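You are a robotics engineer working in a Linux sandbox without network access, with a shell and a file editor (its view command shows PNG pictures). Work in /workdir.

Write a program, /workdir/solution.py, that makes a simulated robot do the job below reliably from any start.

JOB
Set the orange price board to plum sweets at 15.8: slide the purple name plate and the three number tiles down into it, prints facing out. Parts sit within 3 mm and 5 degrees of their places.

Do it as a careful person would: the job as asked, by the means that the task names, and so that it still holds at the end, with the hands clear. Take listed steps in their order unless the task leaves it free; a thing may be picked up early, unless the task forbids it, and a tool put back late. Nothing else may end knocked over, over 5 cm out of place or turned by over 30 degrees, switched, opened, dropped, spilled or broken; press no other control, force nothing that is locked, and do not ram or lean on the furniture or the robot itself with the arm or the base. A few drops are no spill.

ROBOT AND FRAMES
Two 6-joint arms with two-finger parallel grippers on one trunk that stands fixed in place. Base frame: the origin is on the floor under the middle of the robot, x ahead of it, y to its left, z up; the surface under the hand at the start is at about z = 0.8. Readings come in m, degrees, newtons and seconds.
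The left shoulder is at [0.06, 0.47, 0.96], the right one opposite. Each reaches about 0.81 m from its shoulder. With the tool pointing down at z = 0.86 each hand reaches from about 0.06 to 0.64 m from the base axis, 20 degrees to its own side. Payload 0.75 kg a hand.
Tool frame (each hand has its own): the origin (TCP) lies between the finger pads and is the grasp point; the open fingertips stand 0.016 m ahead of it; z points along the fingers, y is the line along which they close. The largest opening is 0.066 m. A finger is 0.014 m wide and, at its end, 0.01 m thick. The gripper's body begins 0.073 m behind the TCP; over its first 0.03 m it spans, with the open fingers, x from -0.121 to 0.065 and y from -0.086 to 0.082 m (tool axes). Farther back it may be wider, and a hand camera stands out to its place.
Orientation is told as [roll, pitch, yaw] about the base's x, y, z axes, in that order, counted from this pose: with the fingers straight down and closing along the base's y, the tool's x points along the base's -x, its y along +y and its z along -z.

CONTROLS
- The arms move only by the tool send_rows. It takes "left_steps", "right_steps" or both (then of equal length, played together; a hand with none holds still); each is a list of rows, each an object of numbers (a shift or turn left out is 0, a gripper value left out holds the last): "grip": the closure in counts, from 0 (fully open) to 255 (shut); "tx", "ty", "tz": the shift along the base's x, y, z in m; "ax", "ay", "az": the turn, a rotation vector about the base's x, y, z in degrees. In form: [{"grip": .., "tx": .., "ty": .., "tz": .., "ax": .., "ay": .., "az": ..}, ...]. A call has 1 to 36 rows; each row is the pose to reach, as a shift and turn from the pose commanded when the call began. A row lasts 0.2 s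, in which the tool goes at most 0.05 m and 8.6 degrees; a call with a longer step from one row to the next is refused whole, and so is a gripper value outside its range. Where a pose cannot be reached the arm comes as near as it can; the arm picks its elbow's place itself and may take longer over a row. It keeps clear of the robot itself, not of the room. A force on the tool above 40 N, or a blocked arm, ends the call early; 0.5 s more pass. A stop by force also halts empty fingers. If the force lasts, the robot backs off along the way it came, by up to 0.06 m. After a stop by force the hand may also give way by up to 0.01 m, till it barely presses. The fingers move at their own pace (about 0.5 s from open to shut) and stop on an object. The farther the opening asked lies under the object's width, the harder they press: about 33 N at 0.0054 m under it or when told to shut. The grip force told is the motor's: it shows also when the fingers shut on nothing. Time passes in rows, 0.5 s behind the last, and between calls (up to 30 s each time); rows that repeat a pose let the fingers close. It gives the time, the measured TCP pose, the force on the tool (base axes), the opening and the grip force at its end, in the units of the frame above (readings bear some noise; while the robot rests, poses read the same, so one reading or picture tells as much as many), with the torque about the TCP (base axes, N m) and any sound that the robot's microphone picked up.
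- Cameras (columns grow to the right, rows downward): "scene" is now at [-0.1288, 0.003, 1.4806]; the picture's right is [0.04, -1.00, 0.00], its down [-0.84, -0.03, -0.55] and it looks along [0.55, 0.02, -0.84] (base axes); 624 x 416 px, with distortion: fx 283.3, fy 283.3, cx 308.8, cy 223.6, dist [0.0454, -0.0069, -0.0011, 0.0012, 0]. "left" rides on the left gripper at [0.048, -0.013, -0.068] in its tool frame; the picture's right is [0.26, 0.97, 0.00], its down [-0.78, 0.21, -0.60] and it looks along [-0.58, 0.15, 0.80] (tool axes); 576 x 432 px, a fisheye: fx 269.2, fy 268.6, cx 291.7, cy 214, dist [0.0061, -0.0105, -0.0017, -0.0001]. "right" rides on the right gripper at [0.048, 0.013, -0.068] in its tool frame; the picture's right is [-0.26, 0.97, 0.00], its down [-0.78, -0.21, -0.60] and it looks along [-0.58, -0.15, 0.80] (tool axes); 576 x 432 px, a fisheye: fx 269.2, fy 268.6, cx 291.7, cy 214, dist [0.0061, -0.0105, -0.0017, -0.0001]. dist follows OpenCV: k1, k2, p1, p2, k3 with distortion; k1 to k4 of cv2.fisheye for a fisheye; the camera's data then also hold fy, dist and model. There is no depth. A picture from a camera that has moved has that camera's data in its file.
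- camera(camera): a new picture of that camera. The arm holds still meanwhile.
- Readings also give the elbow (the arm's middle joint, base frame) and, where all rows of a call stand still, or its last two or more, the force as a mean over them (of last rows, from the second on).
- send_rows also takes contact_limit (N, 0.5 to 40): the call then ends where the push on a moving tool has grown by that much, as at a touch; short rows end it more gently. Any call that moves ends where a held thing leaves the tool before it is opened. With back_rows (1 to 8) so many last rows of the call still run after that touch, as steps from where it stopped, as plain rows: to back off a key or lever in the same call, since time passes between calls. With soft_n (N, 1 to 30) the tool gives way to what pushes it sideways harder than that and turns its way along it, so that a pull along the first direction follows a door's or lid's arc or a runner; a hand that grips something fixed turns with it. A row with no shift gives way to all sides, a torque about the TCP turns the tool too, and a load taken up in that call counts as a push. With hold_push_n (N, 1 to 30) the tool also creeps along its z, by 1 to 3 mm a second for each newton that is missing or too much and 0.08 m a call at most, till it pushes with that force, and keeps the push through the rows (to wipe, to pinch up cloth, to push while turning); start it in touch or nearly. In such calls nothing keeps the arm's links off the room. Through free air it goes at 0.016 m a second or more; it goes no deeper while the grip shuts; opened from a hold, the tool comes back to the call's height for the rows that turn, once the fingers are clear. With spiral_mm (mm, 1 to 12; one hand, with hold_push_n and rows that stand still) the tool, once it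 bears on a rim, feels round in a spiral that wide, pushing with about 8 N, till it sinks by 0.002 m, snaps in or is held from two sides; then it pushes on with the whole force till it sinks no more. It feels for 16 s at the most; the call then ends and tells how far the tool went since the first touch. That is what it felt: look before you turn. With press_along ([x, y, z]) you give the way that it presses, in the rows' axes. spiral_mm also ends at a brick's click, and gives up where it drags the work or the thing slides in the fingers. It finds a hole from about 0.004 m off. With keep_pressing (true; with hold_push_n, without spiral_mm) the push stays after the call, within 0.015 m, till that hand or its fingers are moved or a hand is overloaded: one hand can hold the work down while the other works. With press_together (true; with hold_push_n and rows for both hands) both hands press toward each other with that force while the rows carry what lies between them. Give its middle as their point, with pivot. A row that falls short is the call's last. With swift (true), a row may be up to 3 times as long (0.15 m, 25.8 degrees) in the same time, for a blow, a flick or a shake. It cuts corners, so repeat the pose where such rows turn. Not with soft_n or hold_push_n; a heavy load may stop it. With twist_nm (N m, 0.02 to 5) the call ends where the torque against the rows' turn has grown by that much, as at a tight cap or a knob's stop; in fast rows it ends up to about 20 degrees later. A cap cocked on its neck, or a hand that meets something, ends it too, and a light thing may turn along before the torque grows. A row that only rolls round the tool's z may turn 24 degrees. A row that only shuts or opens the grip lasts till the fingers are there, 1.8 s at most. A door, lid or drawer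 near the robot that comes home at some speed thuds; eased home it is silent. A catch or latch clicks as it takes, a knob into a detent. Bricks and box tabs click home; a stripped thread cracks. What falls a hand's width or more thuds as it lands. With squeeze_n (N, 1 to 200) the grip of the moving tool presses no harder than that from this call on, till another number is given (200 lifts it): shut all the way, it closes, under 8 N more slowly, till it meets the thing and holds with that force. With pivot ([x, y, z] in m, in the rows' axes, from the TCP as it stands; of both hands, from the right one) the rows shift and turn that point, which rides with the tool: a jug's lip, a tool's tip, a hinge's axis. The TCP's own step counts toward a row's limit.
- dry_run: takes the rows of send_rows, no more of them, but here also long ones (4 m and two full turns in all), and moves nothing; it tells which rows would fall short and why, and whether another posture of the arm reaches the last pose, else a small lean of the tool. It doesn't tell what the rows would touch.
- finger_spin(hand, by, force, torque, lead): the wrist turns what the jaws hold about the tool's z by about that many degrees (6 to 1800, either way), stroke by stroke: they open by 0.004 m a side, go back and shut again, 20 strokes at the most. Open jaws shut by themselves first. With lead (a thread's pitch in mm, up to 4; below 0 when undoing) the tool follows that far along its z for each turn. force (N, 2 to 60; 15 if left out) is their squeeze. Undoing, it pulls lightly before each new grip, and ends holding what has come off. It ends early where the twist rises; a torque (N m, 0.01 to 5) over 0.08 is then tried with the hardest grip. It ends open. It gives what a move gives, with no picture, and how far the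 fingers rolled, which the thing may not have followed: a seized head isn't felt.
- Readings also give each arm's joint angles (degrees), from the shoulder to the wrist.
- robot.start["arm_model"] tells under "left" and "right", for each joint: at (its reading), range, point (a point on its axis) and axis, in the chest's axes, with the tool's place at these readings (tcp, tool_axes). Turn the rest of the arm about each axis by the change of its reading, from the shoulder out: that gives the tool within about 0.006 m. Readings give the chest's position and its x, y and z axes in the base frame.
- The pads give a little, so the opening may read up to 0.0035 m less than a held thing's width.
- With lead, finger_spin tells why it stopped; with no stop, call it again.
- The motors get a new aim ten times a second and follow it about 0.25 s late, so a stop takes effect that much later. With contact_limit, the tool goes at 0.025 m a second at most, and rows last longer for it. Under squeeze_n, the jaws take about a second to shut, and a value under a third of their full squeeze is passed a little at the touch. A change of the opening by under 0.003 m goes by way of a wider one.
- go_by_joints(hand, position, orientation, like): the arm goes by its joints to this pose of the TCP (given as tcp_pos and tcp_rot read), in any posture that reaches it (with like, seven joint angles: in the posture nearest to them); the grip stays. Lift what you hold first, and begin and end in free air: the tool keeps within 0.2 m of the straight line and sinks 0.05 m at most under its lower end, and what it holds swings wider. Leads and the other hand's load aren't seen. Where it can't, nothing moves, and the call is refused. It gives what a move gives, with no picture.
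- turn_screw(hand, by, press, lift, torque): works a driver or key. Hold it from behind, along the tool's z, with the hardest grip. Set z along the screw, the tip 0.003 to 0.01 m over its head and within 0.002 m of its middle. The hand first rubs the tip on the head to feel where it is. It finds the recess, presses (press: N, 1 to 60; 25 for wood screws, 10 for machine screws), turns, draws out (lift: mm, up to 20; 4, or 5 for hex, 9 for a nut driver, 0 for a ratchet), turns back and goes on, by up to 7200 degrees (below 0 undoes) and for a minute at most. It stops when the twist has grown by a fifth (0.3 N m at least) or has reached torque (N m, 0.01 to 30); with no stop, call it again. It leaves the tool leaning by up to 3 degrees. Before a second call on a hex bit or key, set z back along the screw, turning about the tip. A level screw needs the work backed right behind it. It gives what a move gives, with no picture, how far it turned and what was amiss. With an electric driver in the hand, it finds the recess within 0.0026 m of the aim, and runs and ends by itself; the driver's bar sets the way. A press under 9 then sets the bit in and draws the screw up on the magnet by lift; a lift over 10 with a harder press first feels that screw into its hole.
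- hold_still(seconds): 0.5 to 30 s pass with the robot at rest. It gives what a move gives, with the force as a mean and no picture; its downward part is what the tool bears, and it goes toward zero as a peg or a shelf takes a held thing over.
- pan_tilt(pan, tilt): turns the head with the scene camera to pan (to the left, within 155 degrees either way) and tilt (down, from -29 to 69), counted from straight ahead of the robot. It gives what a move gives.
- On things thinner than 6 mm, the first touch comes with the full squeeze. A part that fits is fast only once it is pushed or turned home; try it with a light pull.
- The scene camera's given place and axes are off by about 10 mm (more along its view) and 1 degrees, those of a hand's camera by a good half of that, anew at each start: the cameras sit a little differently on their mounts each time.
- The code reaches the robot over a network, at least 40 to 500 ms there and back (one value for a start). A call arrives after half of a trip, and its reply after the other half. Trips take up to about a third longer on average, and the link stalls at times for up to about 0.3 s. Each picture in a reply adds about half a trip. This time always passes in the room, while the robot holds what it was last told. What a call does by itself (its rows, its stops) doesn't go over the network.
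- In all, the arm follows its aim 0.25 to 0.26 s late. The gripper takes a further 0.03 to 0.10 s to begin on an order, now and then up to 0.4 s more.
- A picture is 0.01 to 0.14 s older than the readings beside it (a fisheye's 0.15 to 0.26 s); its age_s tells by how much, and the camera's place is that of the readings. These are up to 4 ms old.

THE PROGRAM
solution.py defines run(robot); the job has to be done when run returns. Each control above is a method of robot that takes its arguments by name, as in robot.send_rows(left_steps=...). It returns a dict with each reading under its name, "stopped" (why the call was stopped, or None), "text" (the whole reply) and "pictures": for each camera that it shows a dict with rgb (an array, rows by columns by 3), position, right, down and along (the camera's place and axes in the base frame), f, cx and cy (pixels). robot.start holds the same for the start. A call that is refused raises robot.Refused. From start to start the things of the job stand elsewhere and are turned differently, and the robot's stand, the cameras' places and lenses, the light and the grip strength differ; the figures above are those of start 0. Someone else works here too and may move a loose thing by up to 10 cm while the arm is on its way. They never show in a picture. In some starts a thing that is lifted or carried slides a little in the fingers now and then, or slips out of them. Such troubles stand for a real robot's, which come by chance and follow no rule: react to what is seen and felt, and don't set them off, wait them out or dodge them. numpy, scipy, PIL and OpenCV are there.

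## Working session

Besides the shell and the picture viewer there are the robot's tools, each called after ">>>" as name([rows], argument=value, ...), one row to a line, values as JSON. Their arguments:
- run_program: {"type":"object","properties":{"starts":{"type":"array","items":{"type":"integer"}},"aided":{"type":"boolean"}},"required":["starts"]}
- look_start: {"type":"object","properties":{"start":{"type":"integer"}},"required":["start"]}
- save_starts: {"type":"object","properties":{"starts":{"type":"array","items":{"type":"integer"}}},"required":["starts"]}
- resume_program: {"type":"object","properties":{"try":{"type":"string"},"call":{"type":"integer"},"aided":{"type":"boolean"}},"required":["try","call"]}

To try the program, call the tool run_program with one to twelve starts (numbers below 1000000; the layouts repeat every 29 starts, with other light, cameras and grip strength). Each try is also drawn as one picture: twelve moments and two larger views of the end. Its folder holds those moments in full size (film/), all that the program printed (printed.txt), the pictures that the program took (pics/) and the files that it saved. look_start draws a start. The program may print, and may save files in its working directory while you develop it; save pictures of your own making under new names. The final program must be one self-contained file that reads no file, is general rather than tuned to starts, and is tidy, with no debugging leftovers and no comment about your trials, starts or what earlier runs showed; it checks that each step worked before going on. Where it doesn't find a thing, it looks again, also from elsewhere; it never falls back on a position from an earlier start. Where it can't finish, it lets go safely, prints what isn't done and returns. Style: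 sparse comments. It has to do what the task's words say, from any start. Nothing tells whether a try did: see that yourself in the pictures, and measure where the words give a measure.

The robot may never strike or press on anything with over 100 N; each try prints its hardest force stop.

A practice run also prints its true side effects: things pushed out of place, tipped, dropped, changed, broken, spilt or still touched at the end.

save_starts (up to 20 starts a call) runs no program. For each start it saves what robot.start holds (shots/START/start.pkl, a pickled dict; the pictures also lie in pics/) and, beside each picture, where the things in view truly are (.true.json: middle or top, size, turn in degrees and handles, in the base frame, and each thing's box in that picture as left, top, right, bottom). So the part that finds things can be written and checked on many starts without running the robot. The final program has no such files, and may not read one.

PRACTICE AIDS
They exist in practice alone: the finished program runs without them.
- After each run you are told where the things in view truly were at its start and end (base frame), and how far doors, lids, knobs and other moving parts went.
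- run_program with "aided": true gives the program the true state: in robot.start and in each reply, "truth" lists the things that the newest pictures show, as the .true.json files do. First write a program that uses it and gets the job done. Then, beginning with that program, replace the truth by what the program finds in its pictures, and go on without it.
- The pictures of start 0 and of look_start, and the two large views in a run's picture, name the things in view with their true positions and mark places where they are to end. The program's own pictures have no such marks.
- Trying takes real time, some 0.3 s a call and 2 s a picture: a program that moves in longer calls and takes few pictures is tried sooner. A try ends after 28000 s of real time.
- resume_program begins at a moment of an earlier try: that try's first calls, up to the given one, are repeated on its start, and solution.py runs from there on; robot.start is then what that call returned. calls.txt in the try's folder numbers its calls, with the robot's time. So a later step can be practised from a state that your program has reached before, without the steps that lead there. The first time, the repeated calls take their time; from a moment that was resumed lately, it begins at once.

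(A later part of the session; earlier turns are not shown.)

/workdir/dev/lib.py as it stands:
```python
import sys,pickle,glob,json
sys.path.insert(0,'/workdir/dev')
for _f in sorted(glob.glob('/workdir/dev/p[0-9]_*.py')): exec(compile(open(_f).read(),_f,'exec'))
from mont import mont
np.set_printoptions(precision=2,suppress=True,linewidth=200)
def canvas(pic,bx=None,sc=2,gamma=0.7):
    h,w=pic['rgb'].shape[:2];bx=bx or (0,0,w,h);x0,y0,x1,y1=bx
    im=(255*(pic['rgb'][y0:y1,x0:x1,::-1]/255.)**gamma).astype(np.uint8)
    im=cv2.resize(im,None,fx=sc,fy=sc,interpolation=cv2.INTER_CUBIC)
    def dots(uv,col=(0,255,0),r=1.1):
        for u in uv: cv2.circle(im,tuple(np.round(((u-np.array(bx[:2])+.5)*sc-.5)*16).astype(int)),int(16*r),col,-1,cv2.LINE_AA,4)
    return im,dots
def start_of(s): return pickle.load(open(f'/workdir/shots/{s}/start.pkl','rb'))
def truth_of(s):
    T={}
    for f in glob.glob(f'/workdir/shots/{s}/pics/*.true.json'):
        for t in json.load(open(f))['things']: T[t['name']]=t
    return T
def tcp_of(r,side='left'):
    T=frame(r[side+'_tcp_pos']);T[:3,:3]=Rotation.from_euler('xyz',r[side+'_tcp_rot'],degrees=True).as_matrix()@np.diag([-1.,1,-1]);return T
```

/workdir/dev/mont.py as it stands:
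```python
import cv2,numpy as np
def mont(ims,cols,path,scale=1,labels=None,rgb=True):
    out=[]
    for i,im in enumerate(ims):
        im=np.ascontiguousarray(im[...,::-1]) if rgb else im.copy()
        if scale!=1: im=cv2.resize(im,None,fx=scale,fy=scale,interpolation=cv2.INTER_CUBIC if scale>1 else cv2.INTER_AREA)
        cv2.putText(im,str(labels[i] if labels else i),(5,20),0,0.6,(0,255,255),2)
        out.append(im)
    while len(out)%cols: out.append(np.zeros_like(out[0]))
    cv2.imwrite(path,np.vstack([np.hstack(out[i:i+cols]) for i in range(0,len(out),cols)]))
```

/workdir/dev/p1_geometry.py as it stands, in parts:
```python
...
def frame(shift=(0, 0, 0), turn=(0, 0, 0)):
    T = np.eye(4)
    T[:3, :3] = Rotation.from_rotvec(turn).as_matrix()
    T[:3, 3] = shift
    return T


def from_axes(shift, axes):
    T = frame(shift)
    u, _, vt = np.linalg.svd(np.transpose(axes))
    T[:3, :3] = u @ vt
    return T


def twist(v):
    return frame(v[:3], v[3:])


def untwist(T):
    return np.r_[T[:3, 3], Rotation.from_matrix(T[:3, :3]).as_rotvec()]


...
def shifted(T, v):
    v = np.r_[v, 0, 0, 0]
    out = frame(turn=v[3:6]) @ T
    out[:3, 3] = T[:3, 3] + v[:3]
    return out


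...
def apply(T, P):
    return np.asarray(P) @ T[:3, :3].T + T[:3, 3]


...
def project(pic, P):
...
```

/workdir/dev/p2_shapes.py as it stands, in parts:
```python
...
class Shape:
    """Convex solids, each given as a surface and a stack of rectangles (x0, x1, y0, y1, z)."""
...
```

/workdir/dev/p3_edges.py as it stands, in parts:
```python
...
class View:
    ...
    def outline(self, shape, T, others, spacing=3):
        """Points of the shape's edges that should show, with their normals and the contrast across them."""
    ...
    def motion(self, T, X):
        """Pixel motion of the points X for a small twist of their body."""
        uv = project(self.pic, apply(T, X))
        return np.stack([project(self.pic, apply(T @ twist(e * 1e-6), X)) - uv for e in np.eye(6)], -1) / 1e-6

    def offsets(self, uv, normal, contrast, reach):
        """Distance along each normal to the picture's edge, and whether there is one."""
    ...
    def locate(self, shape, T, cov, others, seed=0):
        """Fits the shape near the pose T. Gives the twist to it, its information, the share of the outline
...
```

```bash
cd /workdir; cat > dev/p4_arm.py <<'E'

# ---------------------------------------------------------------- the arms

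DOWN = frame(turn=(0, np.pi, 0))
JOINTS = [0, 1, 3, 4, 5, 6]


class Trouble(Exception):
    pass


class Arm:
    """Moves the read tool pose along straight lines, leading each joint by its friction band."""

    def __init__(self, robot, side):
        self.robot, self.side = robot, side
        model = robot.start['arm_model'][side]
        chest = from_axes(robot.start['chest position'], robot.start['chest axes'])
        self.rest = np.radians(model['at'])[JOINTS]
        self.limits = np.radians(model['range'])[JOINTS]
        self.points = apply(chest, np.array(model['point'])[JOINTS])
        self.axes = np.array(model['axis'])[JOINTS] @ chest[:3, :3].T
        self.axes /= np.linalg.norm(self.axes, axis=1, keepdims=True)
        self.tool = chest @ from_axes(model['tcp'], model['tool_axes'])
        self.band = np.c_[np.zeros(6), [.28, .67, .45, .15, .2, .38]] * DEG
        self.band_cov = np.array([np.diag([.5 * DEG, .4 * width]) ** 2 for width in self.band[:, 1]])
        self.read(robot.start)
        self.aim = self.pose

    def forward(self, q):
        T, axes, points = np.eye(4), [], []
        for axis, point, angle in zip(self.axes, self.points, q - self.rest):
            axes.append(T[:3, :3] @ axis)
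            points.append(apply(T, point))
            T = T @ frame(point, axis * angle) @ frame(-point)
        T = T @ self.tool
        return T, np.hstack([np.cross(axes, T[:3, 3] - np.array(points)), axes]).T

    def solve(self, T, q):
        """Joint angles for the pose, near q; None where it is out of reach."""
        for _ in range(40):
            here, J = self.forward(q)
            miss = gap(T, here)
            if abs(miss).max() < 1e-6:
                return q
            step = np.linalg.solve(J.T @ J + 1e-7 * np.eye(6), J.T @ miss)
            q = q + step * min(1, .3 / abs(step).max())
        return None

    def reaches(self, T):
        q = self.solve(T, self.q)
        margin = np.radians([5, 5, 22, 5, 5, 5])
        return q is not None and (q > self.limits[:, 0] + margin).all() and (q < self.limits[:, 1] - margin).all()

    def read(self, reply):
        angles = Rotation.from_euler('xyz', reply[self.side + '_tcp_rot'], degrees=True)
        self.pose = frame(reply[self.side + '_tcp_pos'], angles.as_rotvec()) @ DOWN
        told = np.radians(reply[self.side + '_joint angles'])[JOINTS]
        solved = self.solve(self.pose, told)
        self.q = told if solved is None else (told + solved) / 2
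        self.opening = reply[self.side + '_grip_width']
        self.force = np.array(reply[self.side + '_ft_force'])

    def send(self, aims, grip=None, **options):
        rows = []
        for aim in aims:
            v = gap(aim, self.aim) / [1, 1, 1, DEG, DEG, DEG]
            rows.append(dict(zip(('tx', 'ty', 'tz', 'ax', 'ay', 'az'), v.tolist()), **({} if grip is None else {'grip': grip})))
        reply = self.robot.send_rows(**{self.side + '_steps': rows}, **options)
        self.read(reply)
        self.aim = self.pose if reply['stopped'] else aims[-1]
        return reply['stopped']

    def grip(self, opening, rows=4, **options):
        return self.send([self.aim] * rows, int(round(255 * (1 - opening / .066))), **options)

    def jump(self, T):
        angles = Rotation.from_matrix((T @ DOWN.T)[:3, :3]).as_euler('xyz', degrees=True)
        self.read(self.robot.go_by_joints(hand=self.side, position=T[:3, 3].tolist(), orientation=angles.tolist()))
        self.aim = T

    def move(self, target, stride=.03, free=True):
        """Gives the reason for a stop, or None. Moves in free air also teach the friction bands."""
        way, start = gap(target, self.pose), self.q
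        size = max(np.linalg.norm(way[:3]) / stride, np.linalg.norm(way[3:]) / (min(6, 300 * stride) * DEG))
        n = int(np.ceil(size))
        shares = np.linspace(0, 1, n + 1)[1:]
        if n > 2:
            shares = np.r_[.3 / n, shares[:-1], 1 - .4 / n, 1 - .1 / n, 1]
        path = [start]
        for share in shares:
            q = self.solve(shifted(self.pose, way * share), path[-1])
            if q is None:
                raise Trouble('a place is out of reach')
            path.append(q)
        path = np.array(path)
        moving = np.ptp(path, axis=0) > .05 * DEG
        heading = np.sign(np.diff(path, axis=0)) * moving
        aims = [self.forward(q + self.band[:, 0] + s * self.band[:, 1])[0] for q, s in zip(path[1:], heading)]
        for first in range(0, len(aims), 36):
            stopped = self.send(aims[first:first + 36])
            if stopped:
                return stopped
        if free:
            self.learn(path, heading[-1], start)
        return None

    def learn(self, path, heading, start):
        lag = path[-1] + self.band[:, 0] + heading * self.band[:, 1] - self.q
        for j in range(6):
            self.band_cov[j, 0, 0] += (.03 * DEG) ** 2 + (.01 * np.linalg.norm(self.q - start)) ** 2
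            turned = (self.q[j] - (path[:, j].min() if heading[j] > 0 else path[:, j].max())) * heading[j]
            h = np.array([1, heading[j]])
            short = (lag[j] - h @ self.band[j]) * heading[j] > 0
            if heading[j] and (turned > .1 * DEG or short):
                gain = self.band_cov[j] @ h / (h @ self.band_cov[j] @ h + (.08 * DEG) ** 2)
                self.band[j] += gain * (lag[j] - h @ self.band[j])
                self.band_cov[j] -= np.outer(gain, h @ self.band_cov[j])

E
cat > dev/rec.py <<'E'

import pickle
class Rec:
    def __init__(s, robot):
        s._r = robot; s.log = [('start', {}, robot.start)]; s.start = robot.start; s.Refused = robot.Refused
    def __getattr__(s, n):
        def f(**k):
            r = getattr(s._r, n)(**k); s.log.append((n, k, r)); return r
        return f
np.set_printoptions(precision=2,suppress=True,linewidth=200)
E
cat dev/p[1-4]_*.py dev/rec.py > solution.py; cat >> solution.py <<'E'
def run(robot):
    robot = Rec(robot)
    try: main(robot)
    finally: pickle.dump(robot.log, open('log.pkl', 'wb'))
def main(robot):
    L, Rr = Arm(robot, 'left'), Arm(robot, 'right')
    Rr.jump(frame([0.3, -0.3, 1.08]) @ DOWN)
    def mv(T, **k):
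        s = L.move(T, **k); e = gap(L.pose, T)
        print(len(robot.log), T[:3,3]*1e3, 'err', e[:3]*1e3, np.degrees(e[3:]), 'F', L.force, L.opening, s, np.degrees(L.band.T).ravel())
    shot = lambda: robot.camera(camera='left')
    L.jump(frame([0.29, 0.2, 1.02], [0, -15*DEG, 0]) @ DOWN); shot()
    mv(frame([0.33, 0.33, 1.05], [25*DEG, -60*DEG*0, 0]) @ frame(turn=[0,0,45*DEG]) @ DOWN)
    for w in (66, 50, 35, 20, 10, 4, 0):
        L.grip(w*MM); shot()
    L.grip(.066)
    e = np.r_[-2*MM, 1.3*MM, -3.3*MM, np.radians([2.85,-3.2,.27])]
    G = frame([0, .003, .075], [-20*DEG, 0, 0]) @ frame(turn=[0,0,-90*DEG]) @ DOWN
    def at(p, yaw=0): return shifted(frame(p, [0,0,yaw*DEG]) @ G, -e)
    for (x, y), sy in (((.3477,.123), .07525), ((.349,.196), .01275)):
        mv(at([x,y,.905],-1)); shot()
        for z in (.85,.828):
            mv(at([x,y,z],-1), stride=.01); mv(at([x,y,z],-1)); shot()
        mv(at([x,y,.805],-1), stride=.005); shot()
        L.grip(0); shot()
        mv(at([x,y,.825],-1), stride=.005, free=False); shot()
        mv(at([x,y,.91],-1)); shot()
        mv(at([.42,.325,.91])); shot()
        mv(at([.445,.25+sy,.91])); shot()
        mv(at([.445,.25+sy,.875]), stride=.01); mv(at([.445,.25+sy,.875])); shot()
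        mv(at([.445,.25+sy,.858]), stride=.003, free=False); shot()
        if L.pose[2,3] > at([0,0,.862])[2,3]: 
            print('blocked'); mv(at([.445,.25+sy,.91])); break
        mv(at([.445,.25+sy,.835]), stride=.004, free=False); shot()
        mv(at([.445,.25+sy,.812]), stride=.004, free=False); shot()
        L.grip(.066); shot()
        mv(at([.445,.25+sy,.91])); shot()
    robot.camera(camera='scene')
E
```

```text
(no output)
```

>>> run_program(starts=[0], aided=true)

```text
start 0: the program ran to its end; ended at 69 s after 46 calls; force stops 0; side effects: pb plum is still touched; picture: runs/006_start0/film.png
truly, at the start (base frame, m): purple name plate middle [0.346, 0.123, 0.845], turned -91.0 degrees; number one tile middle [0.351, 0.196, 0.845], turned -91.0 degrees; number five tile middle [0.349, -0.008, 0.845], turned -91.0 degrees; number eight tile middle [0.352, 0.312, 0.845], turned -91.0 degrees; number two tile middle [0.35, 0.05, 0.845], turned -91.0 degrees; green name plate middle [0.348, 0.385, 0.845], turned -91.0 degrees; number three tile middle [0.352, 0.254, 0.845], turned -91.0 degrees; tile holder middle [0.349, 0.196, 0.808], turned -91.0 degrees; price board middle [0.445, 0.25, 0.833], turned -90.0 degrees; green tub lid middle [0.58, 0.08, 0.864], turned -90.0 degrees; green sweet middle [0.571, -0.036, 0.839], turned 54.0 degrees; green sweet middle [0.55, -0.087, 0.825], turned -1.0 degrees; green sweet middle [0.558, -0.109, 0.851], turned -124.0 degrees; green sweet middle [0.572, -0.054, 0.837], turned 171.0 degrees; green sweet middle [0.548, -0.145, 0.853], turned -168.0 degrees; green sweet middle [0.57, -0.059, 0.818], turned 98.0 degrees
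truly, at the end (base frame, m): purple name plate middle [0.444, 0.331, 0.954], turned -90.0 degrees; number one tile middle [0.351, 0.196, 0.845], turned -91.0 degrees; number five tile middle [0.348, -0.008, 0.845], turned -91.0 degrees; number eight tile middle [0.352, 0.312, 0.845], turned -91.0 degrees; green name plate middle [0.348, 0.385, 0.845], turned -91.0 degrees; number three tile middle [0.352, 0.254, 0.845], turned -91.0 degrees; price board middle [0.445, 0.25, 0.833], turned -90.0 degrees; tile holder middle [0.347, 0.196, 0.808], turned -91.0 degrees; tongs middle [0.676, 0.339, 0.815], turned 0.0 degrees; sweet scoop middle [0.65, 0.215, 0.821], turned 2.0 degrees; green tub lid middle [0.58, 0.08, 0.864], turned -90.0 degrees; tub with the green lid middle [0.58, 0.08, 0.833], turned -90.0 degrees; number two tile middle [0.349, 0.05, 0.845], turned -91.0 degrees; top drawer middle [0.59, 0.298, 0.688], slid to 0.0 (shut 0.0, open 0.695); green sweet middle [0.55, -0.216, 0.857], turned -176.0 degrees; green sweet middle [0.547, -0.259, 0.842], turned -11.0 degrees
truly, parts that move: top drawer slides from 0 (shut) to 695 (open) mm: 0 at the start, 0 to 0 on the way, 0 at the end
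0.03 -0.77 -0.47 -0.12  0.   -0.03  0.28  0.54  0.49  0.15  0.2   0.38]
21 [349.75 124.7  983.3 ] err [ 0.85  2.4  -1.2 ] [0.38 0.18 0.15] F [-4.9  3.4 -0.9] 0.0662 None [ 0.19 -0.82 -0.55  0.1  -0.28 -0.12  0.28  0.54  0.49  0.15  0.2   0.38]
23 [349.75 124.7  928.3 ] err [-0.35 -1.7  -0.6 ] [ 0.18 -0.19 -0.4 ] F [0.6 0.5 3.4] 0.0662 None [ 0.01 -0.97 -0.39  0.34 -0.3  -0.14  0.19  0.54  0.6   0.15  0.21  0.38]
24 [349.75 124.7  928.3 ] err [-0.85 -0.3  -1.7 ] [-0.02  0.36  0.07] F [ 4.8 -4.8 -1.6] 0.0662 None [ 0.01 -1.09 -0.42  0.19 -0.3  -0.14  0.19  0.65  0.58  0.15  0.21  0.38]
26 [349.75 124.7  906.3 ] err [-0.55 -0.1  -0.8 ] [0.08 0.18 0.15] F [-0.2  0.6  2.5] 0.0662 None [ 0.01 -1.13 -0.44  0.16 -0.31 -0.23  0.19  0.63  0.58  0.15  0.21  0.38]
27 [349.75 124.7  906.3 ] err [ 1.85 -0.8   2.1 ] [-0.22 -0.56 -0.44] F [ 2.2 -1.6 -2.6] 0.0662 None [ 0.01 -1.1  -0.3   0.23 -0.31 -0.04  0.19  0.61  0.47  0.11  0.21  0.38]
29 [349.75 124.7  883.3 ] err [-0.85  0.4  -1.4 ] [-0.12 -0.1  -0.13] F [-1.3  1.1  1.1] 0.0662 None [ 0.01 -1.08 -0.47  0.11 -0.08  0.19  0.19  0.62  0.43  0.08  0.19  0.38]
33 [349.75 124.7  903.3 ] err [0.25 1.2  0.  ] [ 0.28 -0.01  0.23] F [ 0.5  0.  -4.3] 0.0028 None [ 0.01 -1.08 -0.47  0.11 -0.08  0.19  0.19  0.62  0.43  0.08  0.19  0.38]
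35 [349.75 124.7  988.3 ] err [0.05 1.5  0.5 ] [0.28 0.08 0.09] F [ 0.6 -0.3 -3.1] 0.0028 None [ 0.01 -0.99 -0.47  0.32 -0.32  0.05  0.19  0.61  0.43  0.07  0.16  0.31]
37 [422.  326.7 988.3] err [ 0.8 -1.5  0. ] [-0.17 -0.15  0.17] F [-5.8  0.7 -1.8] 0.0028 None [-0.14 -1.03 -0.48  0.17  0.01 -0.08  0.19  0.61  0.43  0.07  0.16  0.31]
39 [447.   326.95 988.3 ] err [-1.1   0.85 -0.9 ] [-0.27 -0.16  0.27] F [-4.6  0.1 -1.5] 0.0028 None [-0.03 -0.8  -0.93 -0.02  0.33  0.07  0.19  0.62  0.43  0.07  0.16  0.31]
41 [447.   326.95 953.3 ] err [1.4  0.75 0.7 ] [ 0.12 -0.06  0.03] F [-0.1  0.   2.2] 0.0028 None [ 0.01 -0.87 -0.73  0.07  0.25  0.04  0.2   0.62  0.47  0.09  0.19  0.31]
42 [447.   326.95 953.3 ] err [0.5  0.45 0.  ] [ 0.12 -0.06  0.03] F [ 7.  -0.9 -0.1] 0.0028 None [ 0.01 -0.91 -0.7   0.12  0.25  0.04  0.2   0.63  0.48  0.1   0.19  0.31]
44 [447.   326.95 936.3 ] err [ 1.2  -0.65  5.9 ] [-0.27 -0.43  0.29] F [ 1.2  0.1 12.1] 0.0028 None [ 0.01 -0.91 -0.7   0.12  0.25  0.04  0.2   0.63  0.48  0.1   0.19  0.31]
blocked
46 [447.   326.95 988.3 ] err [-1.    1.45  1.7 ] [ 0.13 -0.15  0.17] F [ 0.1  1.  -3.5] 0.0027 None [ 0.01 -0.61 -0.82  0.25  0.23 -0.05  0.2   0.61  0.49  0.09  0.19  0.27]
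```

```bash
cd /workdir; python3 - <<'E'
exec(open('/workdir/dev/lib.py').read())
log=pickle.load(open('runs/006_start0/log.pkl','rb'))
I=[i for i,(n,k,r) in enumerate(log) if n=='camera'];print(I)
P={i:log[i][2]['pictures']['left'] for i in I}
mont([canvas(P[i],None,1.1)[0] for i in (I[0],22,25,28,30,32)],3,'/tmp/m0.png',rgb=False,labels=(I[0],22,25,28,30,32))
mont([canvas(P[i],(220,0,400,220),3.3)[0] for i in (34,36,38,40,43,45)],3,'/tmp/m1.png',rgb=False,labels=(34,36,38,40,43,45))
E
```

```text
[3, 6, 8, 10, 12, 14, 16, 18, 21, 24, 27, 29, 31, 33, 35, 37, 39, 42, 44, 46]Traceback (most recent call last):
  File "<stdin>", line 4, in <module>
KeyError: 'left'
```

View /tmp/m0.png

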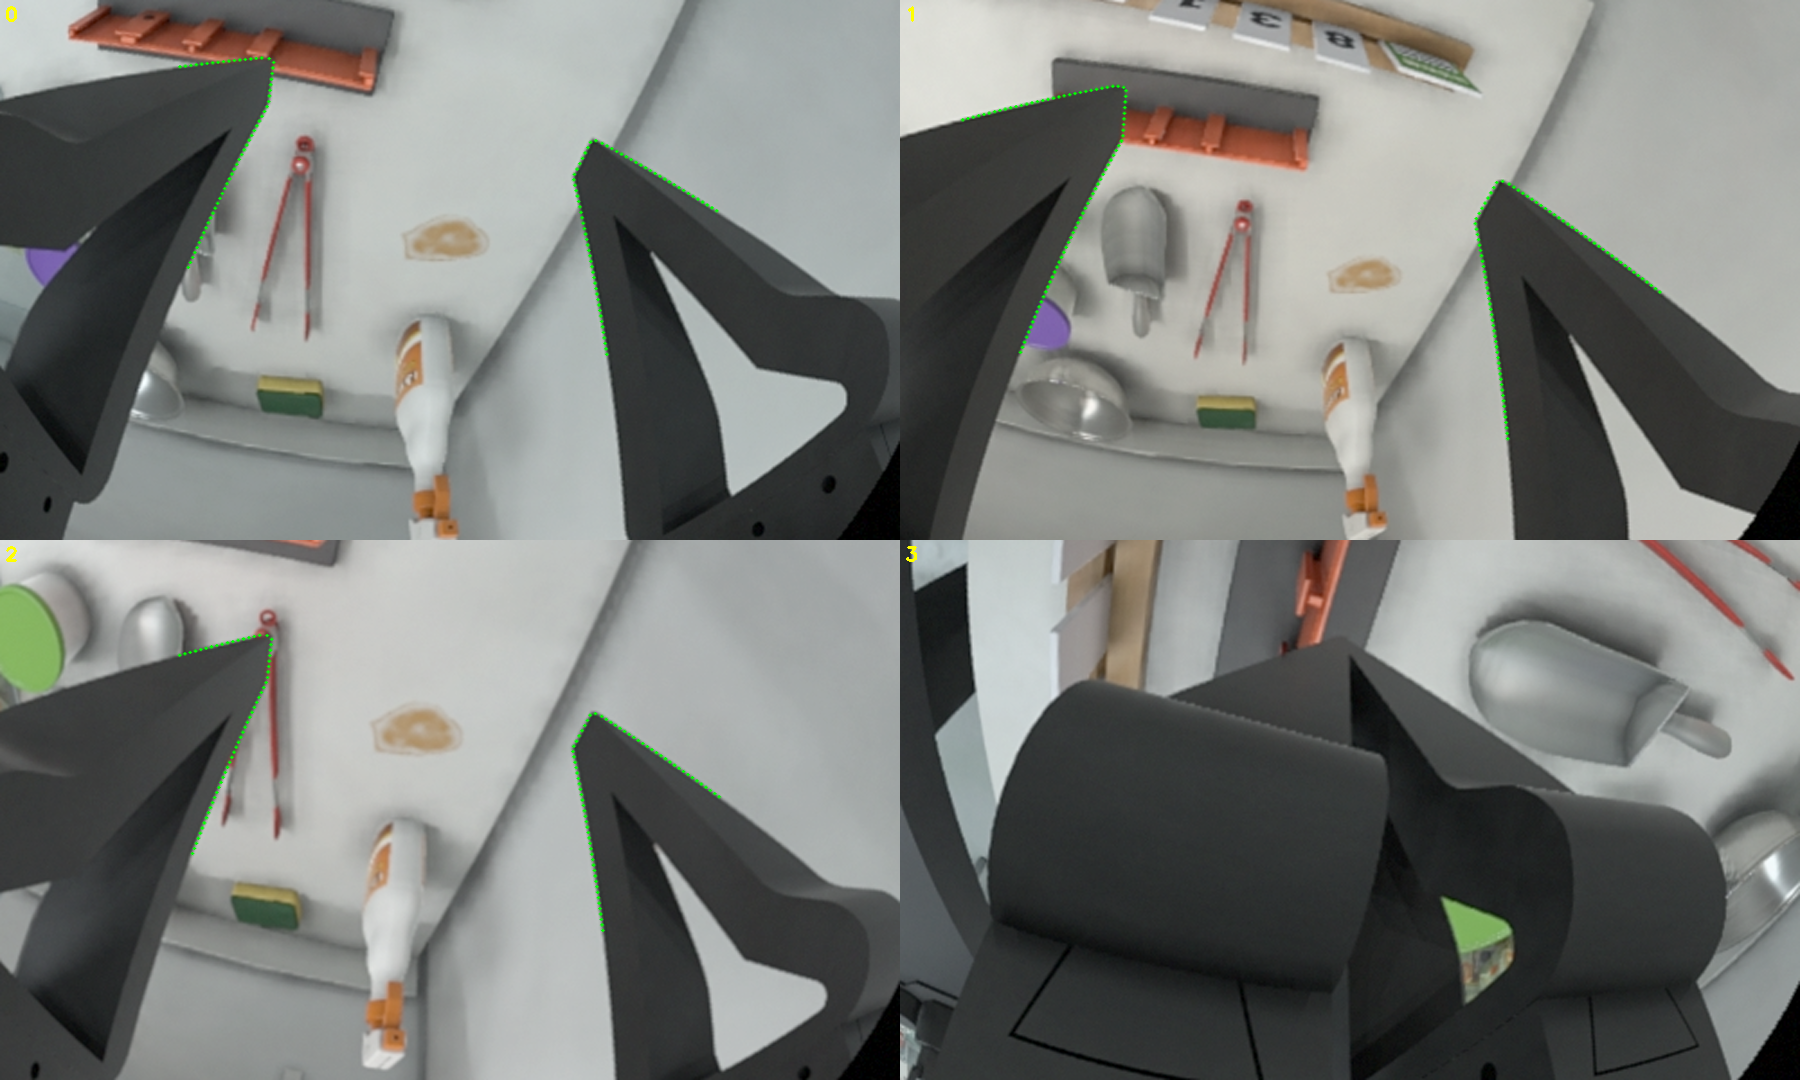

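View /tmp/m1.png

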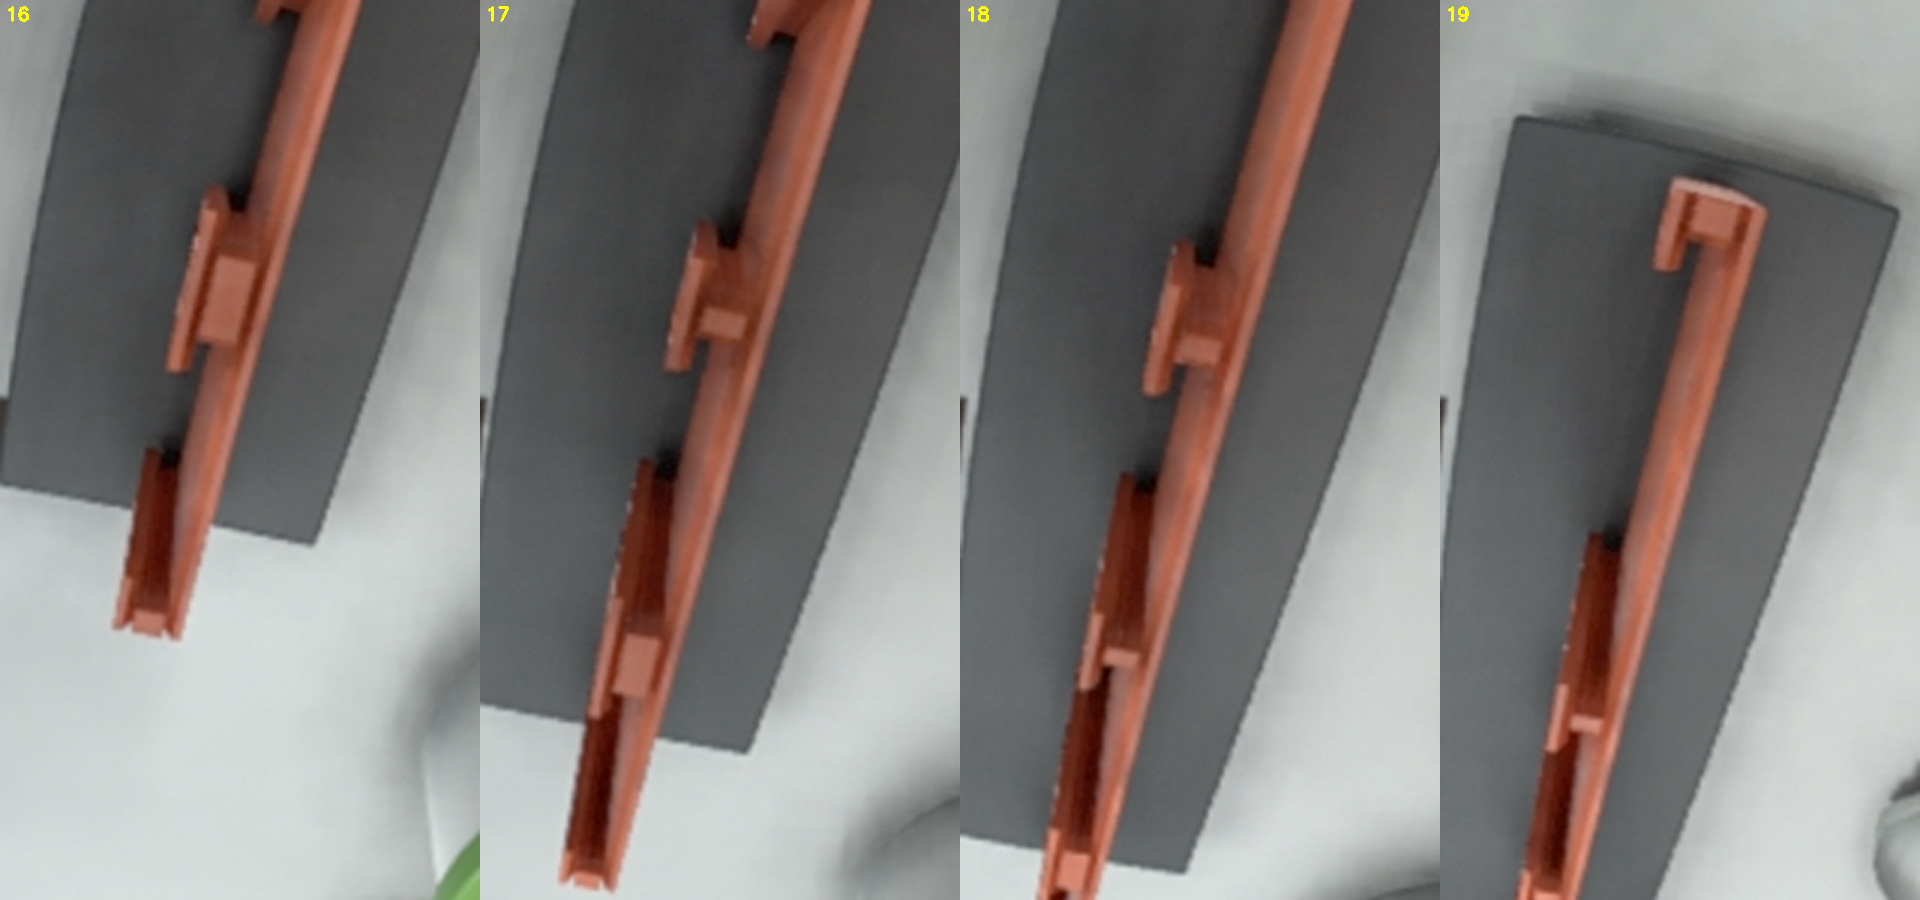

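```bash
cd /workdir; python3 - <<'E'
exec(open('/workdir/dev/lib.py').read())
log=pickle.load(open('runs/006_start0/log.pkl','rb'))
I=[i for i,(n,k,r) in enumerate(log) if n=='camera'][:-1]
P={i:log[i][2]['pictures']['left'] for i in I}
a=(3,21,24,27,29,31);mont([canvas(P[i],None,1.0)[0] for i in a],3,'/tmp/m0.png',rgb=False,labels=a)
a=(33,35,37,39,42,44);mont([canvas(P[i],(230,0,410,200),3)[0] for i in a],3,'/tmp/m1.png',rgb=False,labels=a)
E
```

```text
(no output)
```

View /tmp/m0.png

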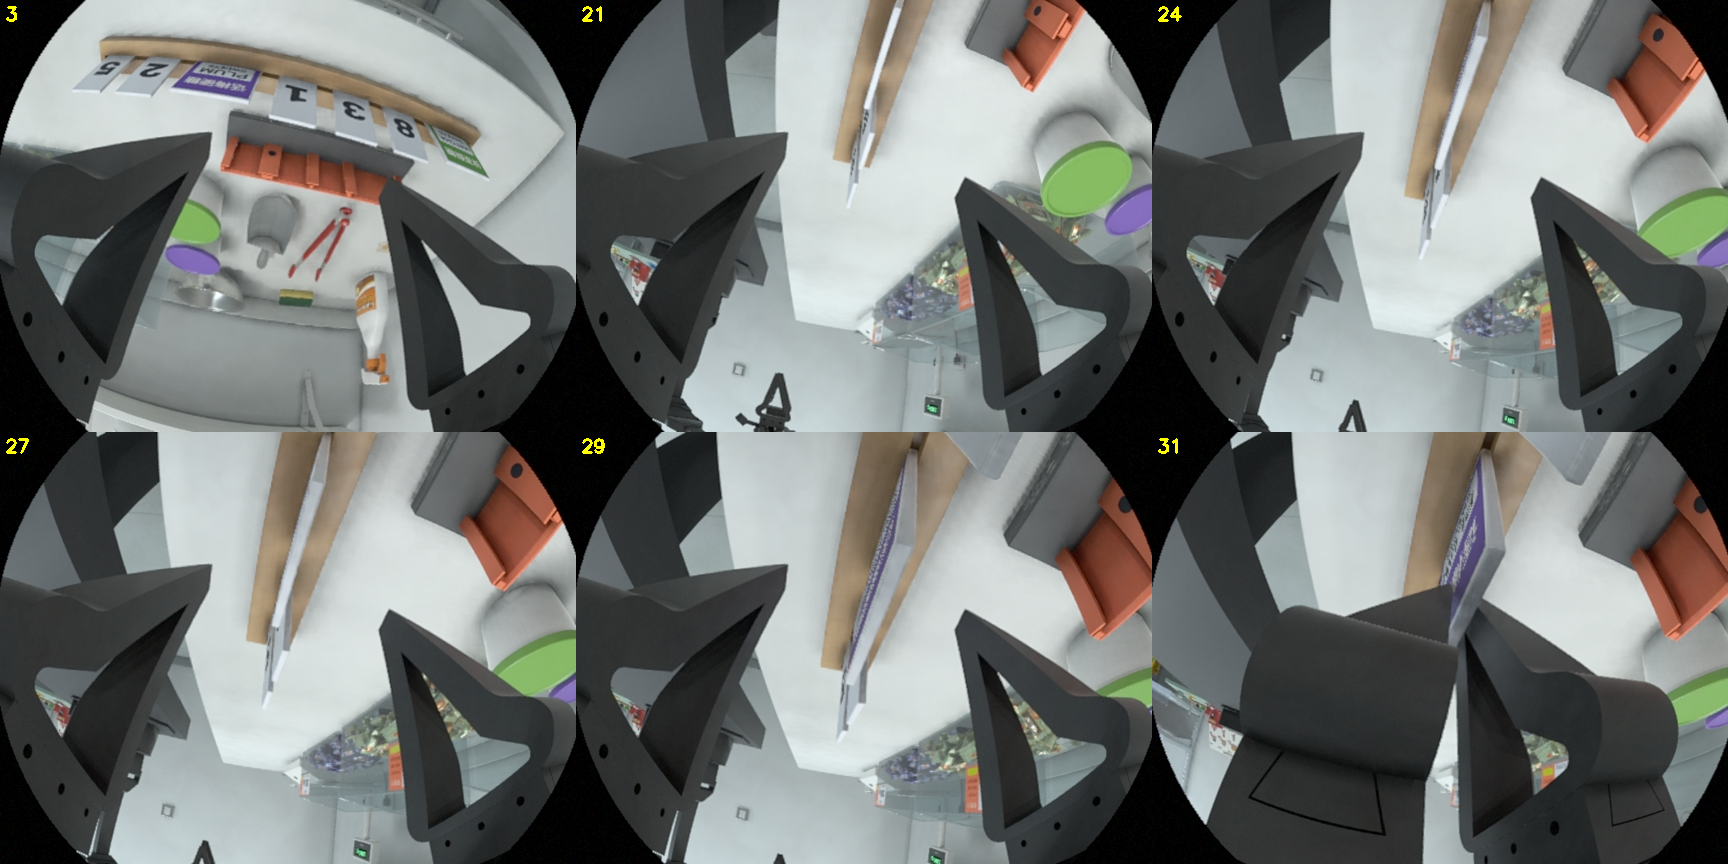

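View /tmp/m1.png

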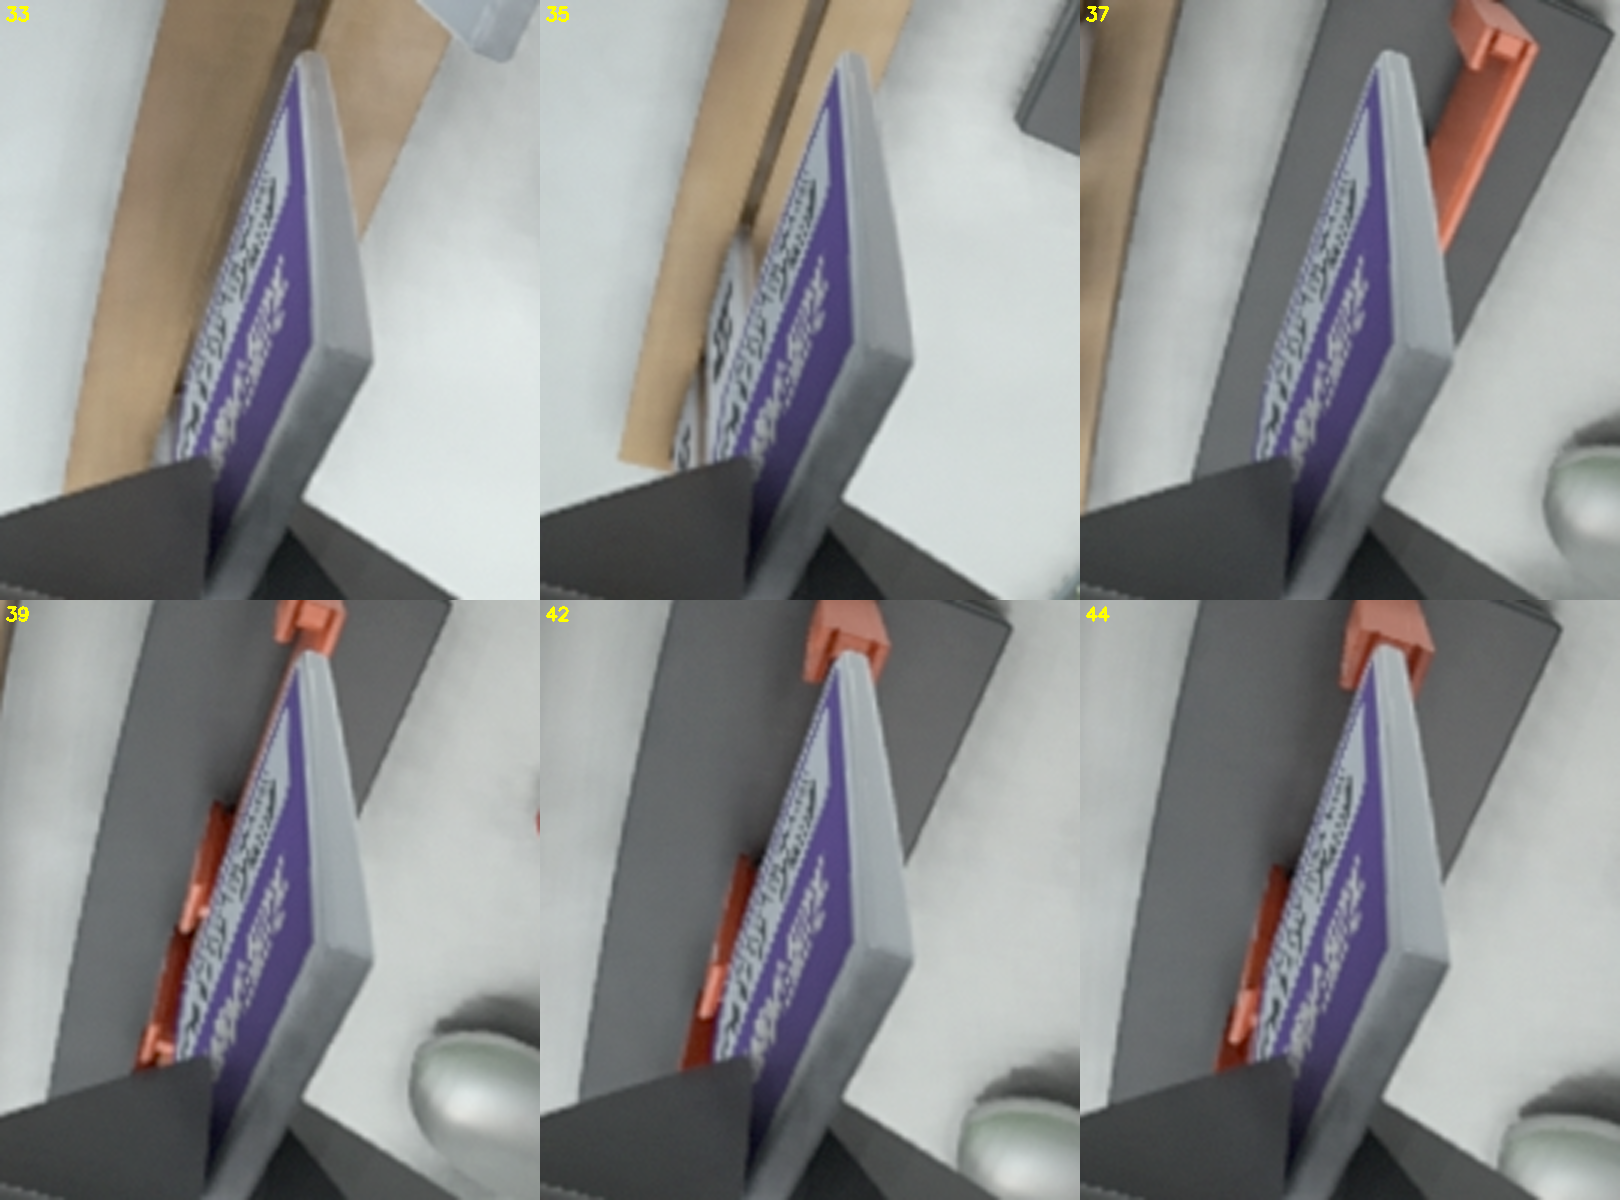

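```bash
cd /workdir; cat > /tmp/fing.py <<'E'
exec(open('/workdir/dev/lib.py').read())
S=[start_of(s) for s in range(29)]
M=from_axes([.04756,-.01262,-.06765],[[0.2559, 0.9667, -0.0002], [-0.7756, 0.2052, -0.597], [-0.5771, 0.1529, 0.8023]])
def stacks(g,w):
    out=[]
    for s in (-1,1):
        h=w/2*(1+g['sc']/100)+g['dw']
        out.append((FINGER,[(-g['a'],g['a'],s*h,s*(h+g['t0']),g['zt']),(-g['b'],g['b'],s*(h+g['y1']),s*(h+g['y1']+g['t1']),-25)]))
    return out
fingers=lambda g,w:Shape(stacks(g,w))
g=dict(zt=17,a=5,b=14,t0=1,t1=15,dw=0,y1=0,sc=0);K=list(g)
V=[View(s['pictures']['left']) for s in S]
log=pickle.load(open('runs/006_start0/log.pkl','rb'))
extra=[(0,View(log[i][2]['pictures']['left']),log[i-1][2]['left_grip_width']*1e3) for i in (6,8,10,12,14,16,18)];print([e[2] for e in extra])
sig=np.r_[[4*MM]*2,6*MM,[.5*DEG]*3];cov=np.diag(sig)**2
def vert(g,w): return np.vstack([[(x,y,z) for x0,x1,y0,y1,z in st for x in (x0,x1) for y in (y0,y1)] for k,st in stacks(g,w) if k==FINGER])*MM
for it,R in enumerate((12,8,6,4,3,3,3,2,2,2,2,2)):
    if it in(0,3):
        sh=fingers(g,66);ds=[v.locate(sh,inv(M),cov,[])[0] for v in V]
    A=[];B=[]
    for i,v,w in [(i,v,66) for i,v in enumerate(V)]+extra*3:
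        sh=fingers(g,w);T=inv(M)@twist(ds[i]);X,uv,n,c=v.outline(sh,T,[]);d,f=v.offsets(uv,n,c,R);f&=X[:,2]>(-.024 if w>40 else -.012)
        J=np.zeros((len(X),174+len(K)));J[:,6*i:6*i+6]=np.einsum('ij,ijk->ik',n,v.motion(T,X))
        VV=vert(g,w);ia=np.argmin(np.linalg.norm(sh.edges[:,0,None]-VV,axis=2),1);ib=np.argmin(np.linalg.norm(sh.edges[:,1,None]-VV,axis=2),1)
        a,b=sh.edges[:,0],sh.edges[:,1];ff=np.clip(((X[:,None]-a)*(b-a)).sum(2)/((b-a)**2).sum(1),0,1);e=np.linalg.norm(X[:,None]-a-ff[...,None]*(b-a),axis=2).argmin(1);ff=ff[np.arange(len(X)),e][:,None]
        for k,nm in enumerate(K):
            V2=vert({**g,nm:g[nm]+.01},w);J[:,174+k]=((project(v.pic,apply(T,V2[ia[e]]*(1-ff)+V2[ib[e]]*ff))-uv)*n).sum(1)/.01
        A.append(J[f]);B.append(d[f])
    A=np.vstack(A);B=np.concatenate(B);pri=np.r_[np.tile(1/sig**2,29),np.full(len(K),.01)];x0=np.r_[np.ravel(ds),np.zeros(len(K))];x=x0*0
    for _ in range(6):
        w=1/(1+((B-A@x)/(R/5))**2);x=np.linalg.solve(A.T@(A*w[:,None])+np.diag(pri),A.T@(w*B)-pri*x0)
    ds=[untwist(twist(ds[i])@twist(x[6*i:6*i+6])) for i in range(29)]
    for k,nm in enumerate(K): g[nm]+=x[174+k]
    g['t0']=max(g['t0'],.2)
    print(np.median(abs(B-A@x)),{k:round(float(v),2) for k,v in g.items()})
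U=np.r_[[MM]*3,[DEG]*3]
ds=np.array(ds);print(ds.mean(0)/U,ds.std(0)/U);print(ds[0]/U)
cam=np.array([untwist(inv(M)@inv(inv(M)@twist(d))) for d in ds])/U;print(cam.mean(0),cam.std(0),abs(cam).max(0))
ims=[]
for i,v,w in [extra[k] for k in (0,2,4,6)]:
    im,dots=canvas(v.pic,(100,100,500,300),2);dots(v.outline(fingers(g,w),inv(M)@twist(ds[i]),[])[1]);ims.append(im)
mont(ims,2,'/tmp/m0.png',rgb=False)
E
python3 /tmp/fing.py
```

```text
[66.19999999999999, 50.0, 34.9, 19.8, 10.4, 3.7, 0.0]
0.14957247838757193 {'zt': 18.5, 'a': 5.12, 'b': 16.03, 't0': 1.9, 't1': 14.3, 'dw': 0.32, 'y1': 2.26, 'sc': 2.39}
0.1412121371337716 {'zt': 18.41, 'a': 5.14, 'b': 16.28, 't0': 1.84, 't1': 13.79, 'dw': 0.5, 'y1': 2.62, 'sc': 1.63}
0.1422951635825856 {'zt': 18.41, 'a': 5.14, 'b': 16.25, 't0': 1.83, 't1': 13.74, 'dw': 0.51, 'y1': 2.57, 'sc': 1.62}
0.13164736871728056 {'zt': 18.36, 'a': 5.2, 'b': 16.21, 't0': 1.77, 't1': 13.65, 'dw': 0.59, 'y1': 2.43, 'sc': 2.52}
0.13817301838680723 {'zt': 18.6, 'a': 5.21, 'b': 16.24, 't0': 1.74, 't1': 13.49, 'dw': 0.59, 'y1': 2.34, 'sc': 2.78}
0.13750021134571516 {'zt': 18.6, 'a': 5.21, 'b': 16.25, 't0': 1.74, 't1': 13.49, 'dw': 0.59, 'y1': 2.34, 'sc': 2.8}
0.13783167278305175 {'zt': 18.6, 'a': 5.21, 'b': 16.25, 't0': 1.74, 't1': 13.49, 'dw': 0.59, 'y1': 2.34, 'sc': 2.8}
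0.13822982628749403 {'zt': 18.71, 'a': 5.23, 'b': 16.22, 't0': 1.66, 't1': 13.37, 'dw': 0.64, 'y1': 2.23, 'sc': 2.8}
0.13830344101463993 {'zt': 18.71, 'a': 5.23, 'b': 16.21, 't0': 1.65, 't1': 13.38, 'dw': 0.65, 'y1': 2.23, 'sc': 2.77}
0.1387869593777543 {'zt': 18.71, 'a': 5.23, 'b': 16.22, 't0': 1.65, 't1': 13.36, 'dw': 0.65, 'y1': 2.23, 'sc': 2.77}
0.1378953574333511 {'zt': 18.71, 'a': 5.23, 'b': 16.21, 't0': 1.65, 't1': 13.38, 'dw': 0.66, 'y1': 2.23, 'sc': 2.75}
0.13870907720439823 {'zt': 18.71, 'a': 5.23, 'b': 16.22, 't0': 1.65, 't1': 13.35, 'dw': 0.66, 'y1': 2.23, 'sc': 2.75}
[ 1.08  0.73  0.01 -0.66  0.53 -0.1 ] [3.97 3.42 6.16 0.33 0.47 0.37]
[ 5.04  1.76  4.12 -0.98  0.45 -0.09]
[ 0.02  0.2   0.45 -0.35 -0.68 -0.39] [3.   3.73 6.08 0.47 0.32 0.38] [ 7.56  7.38 13.72  1.56  1.31  1.18]
```

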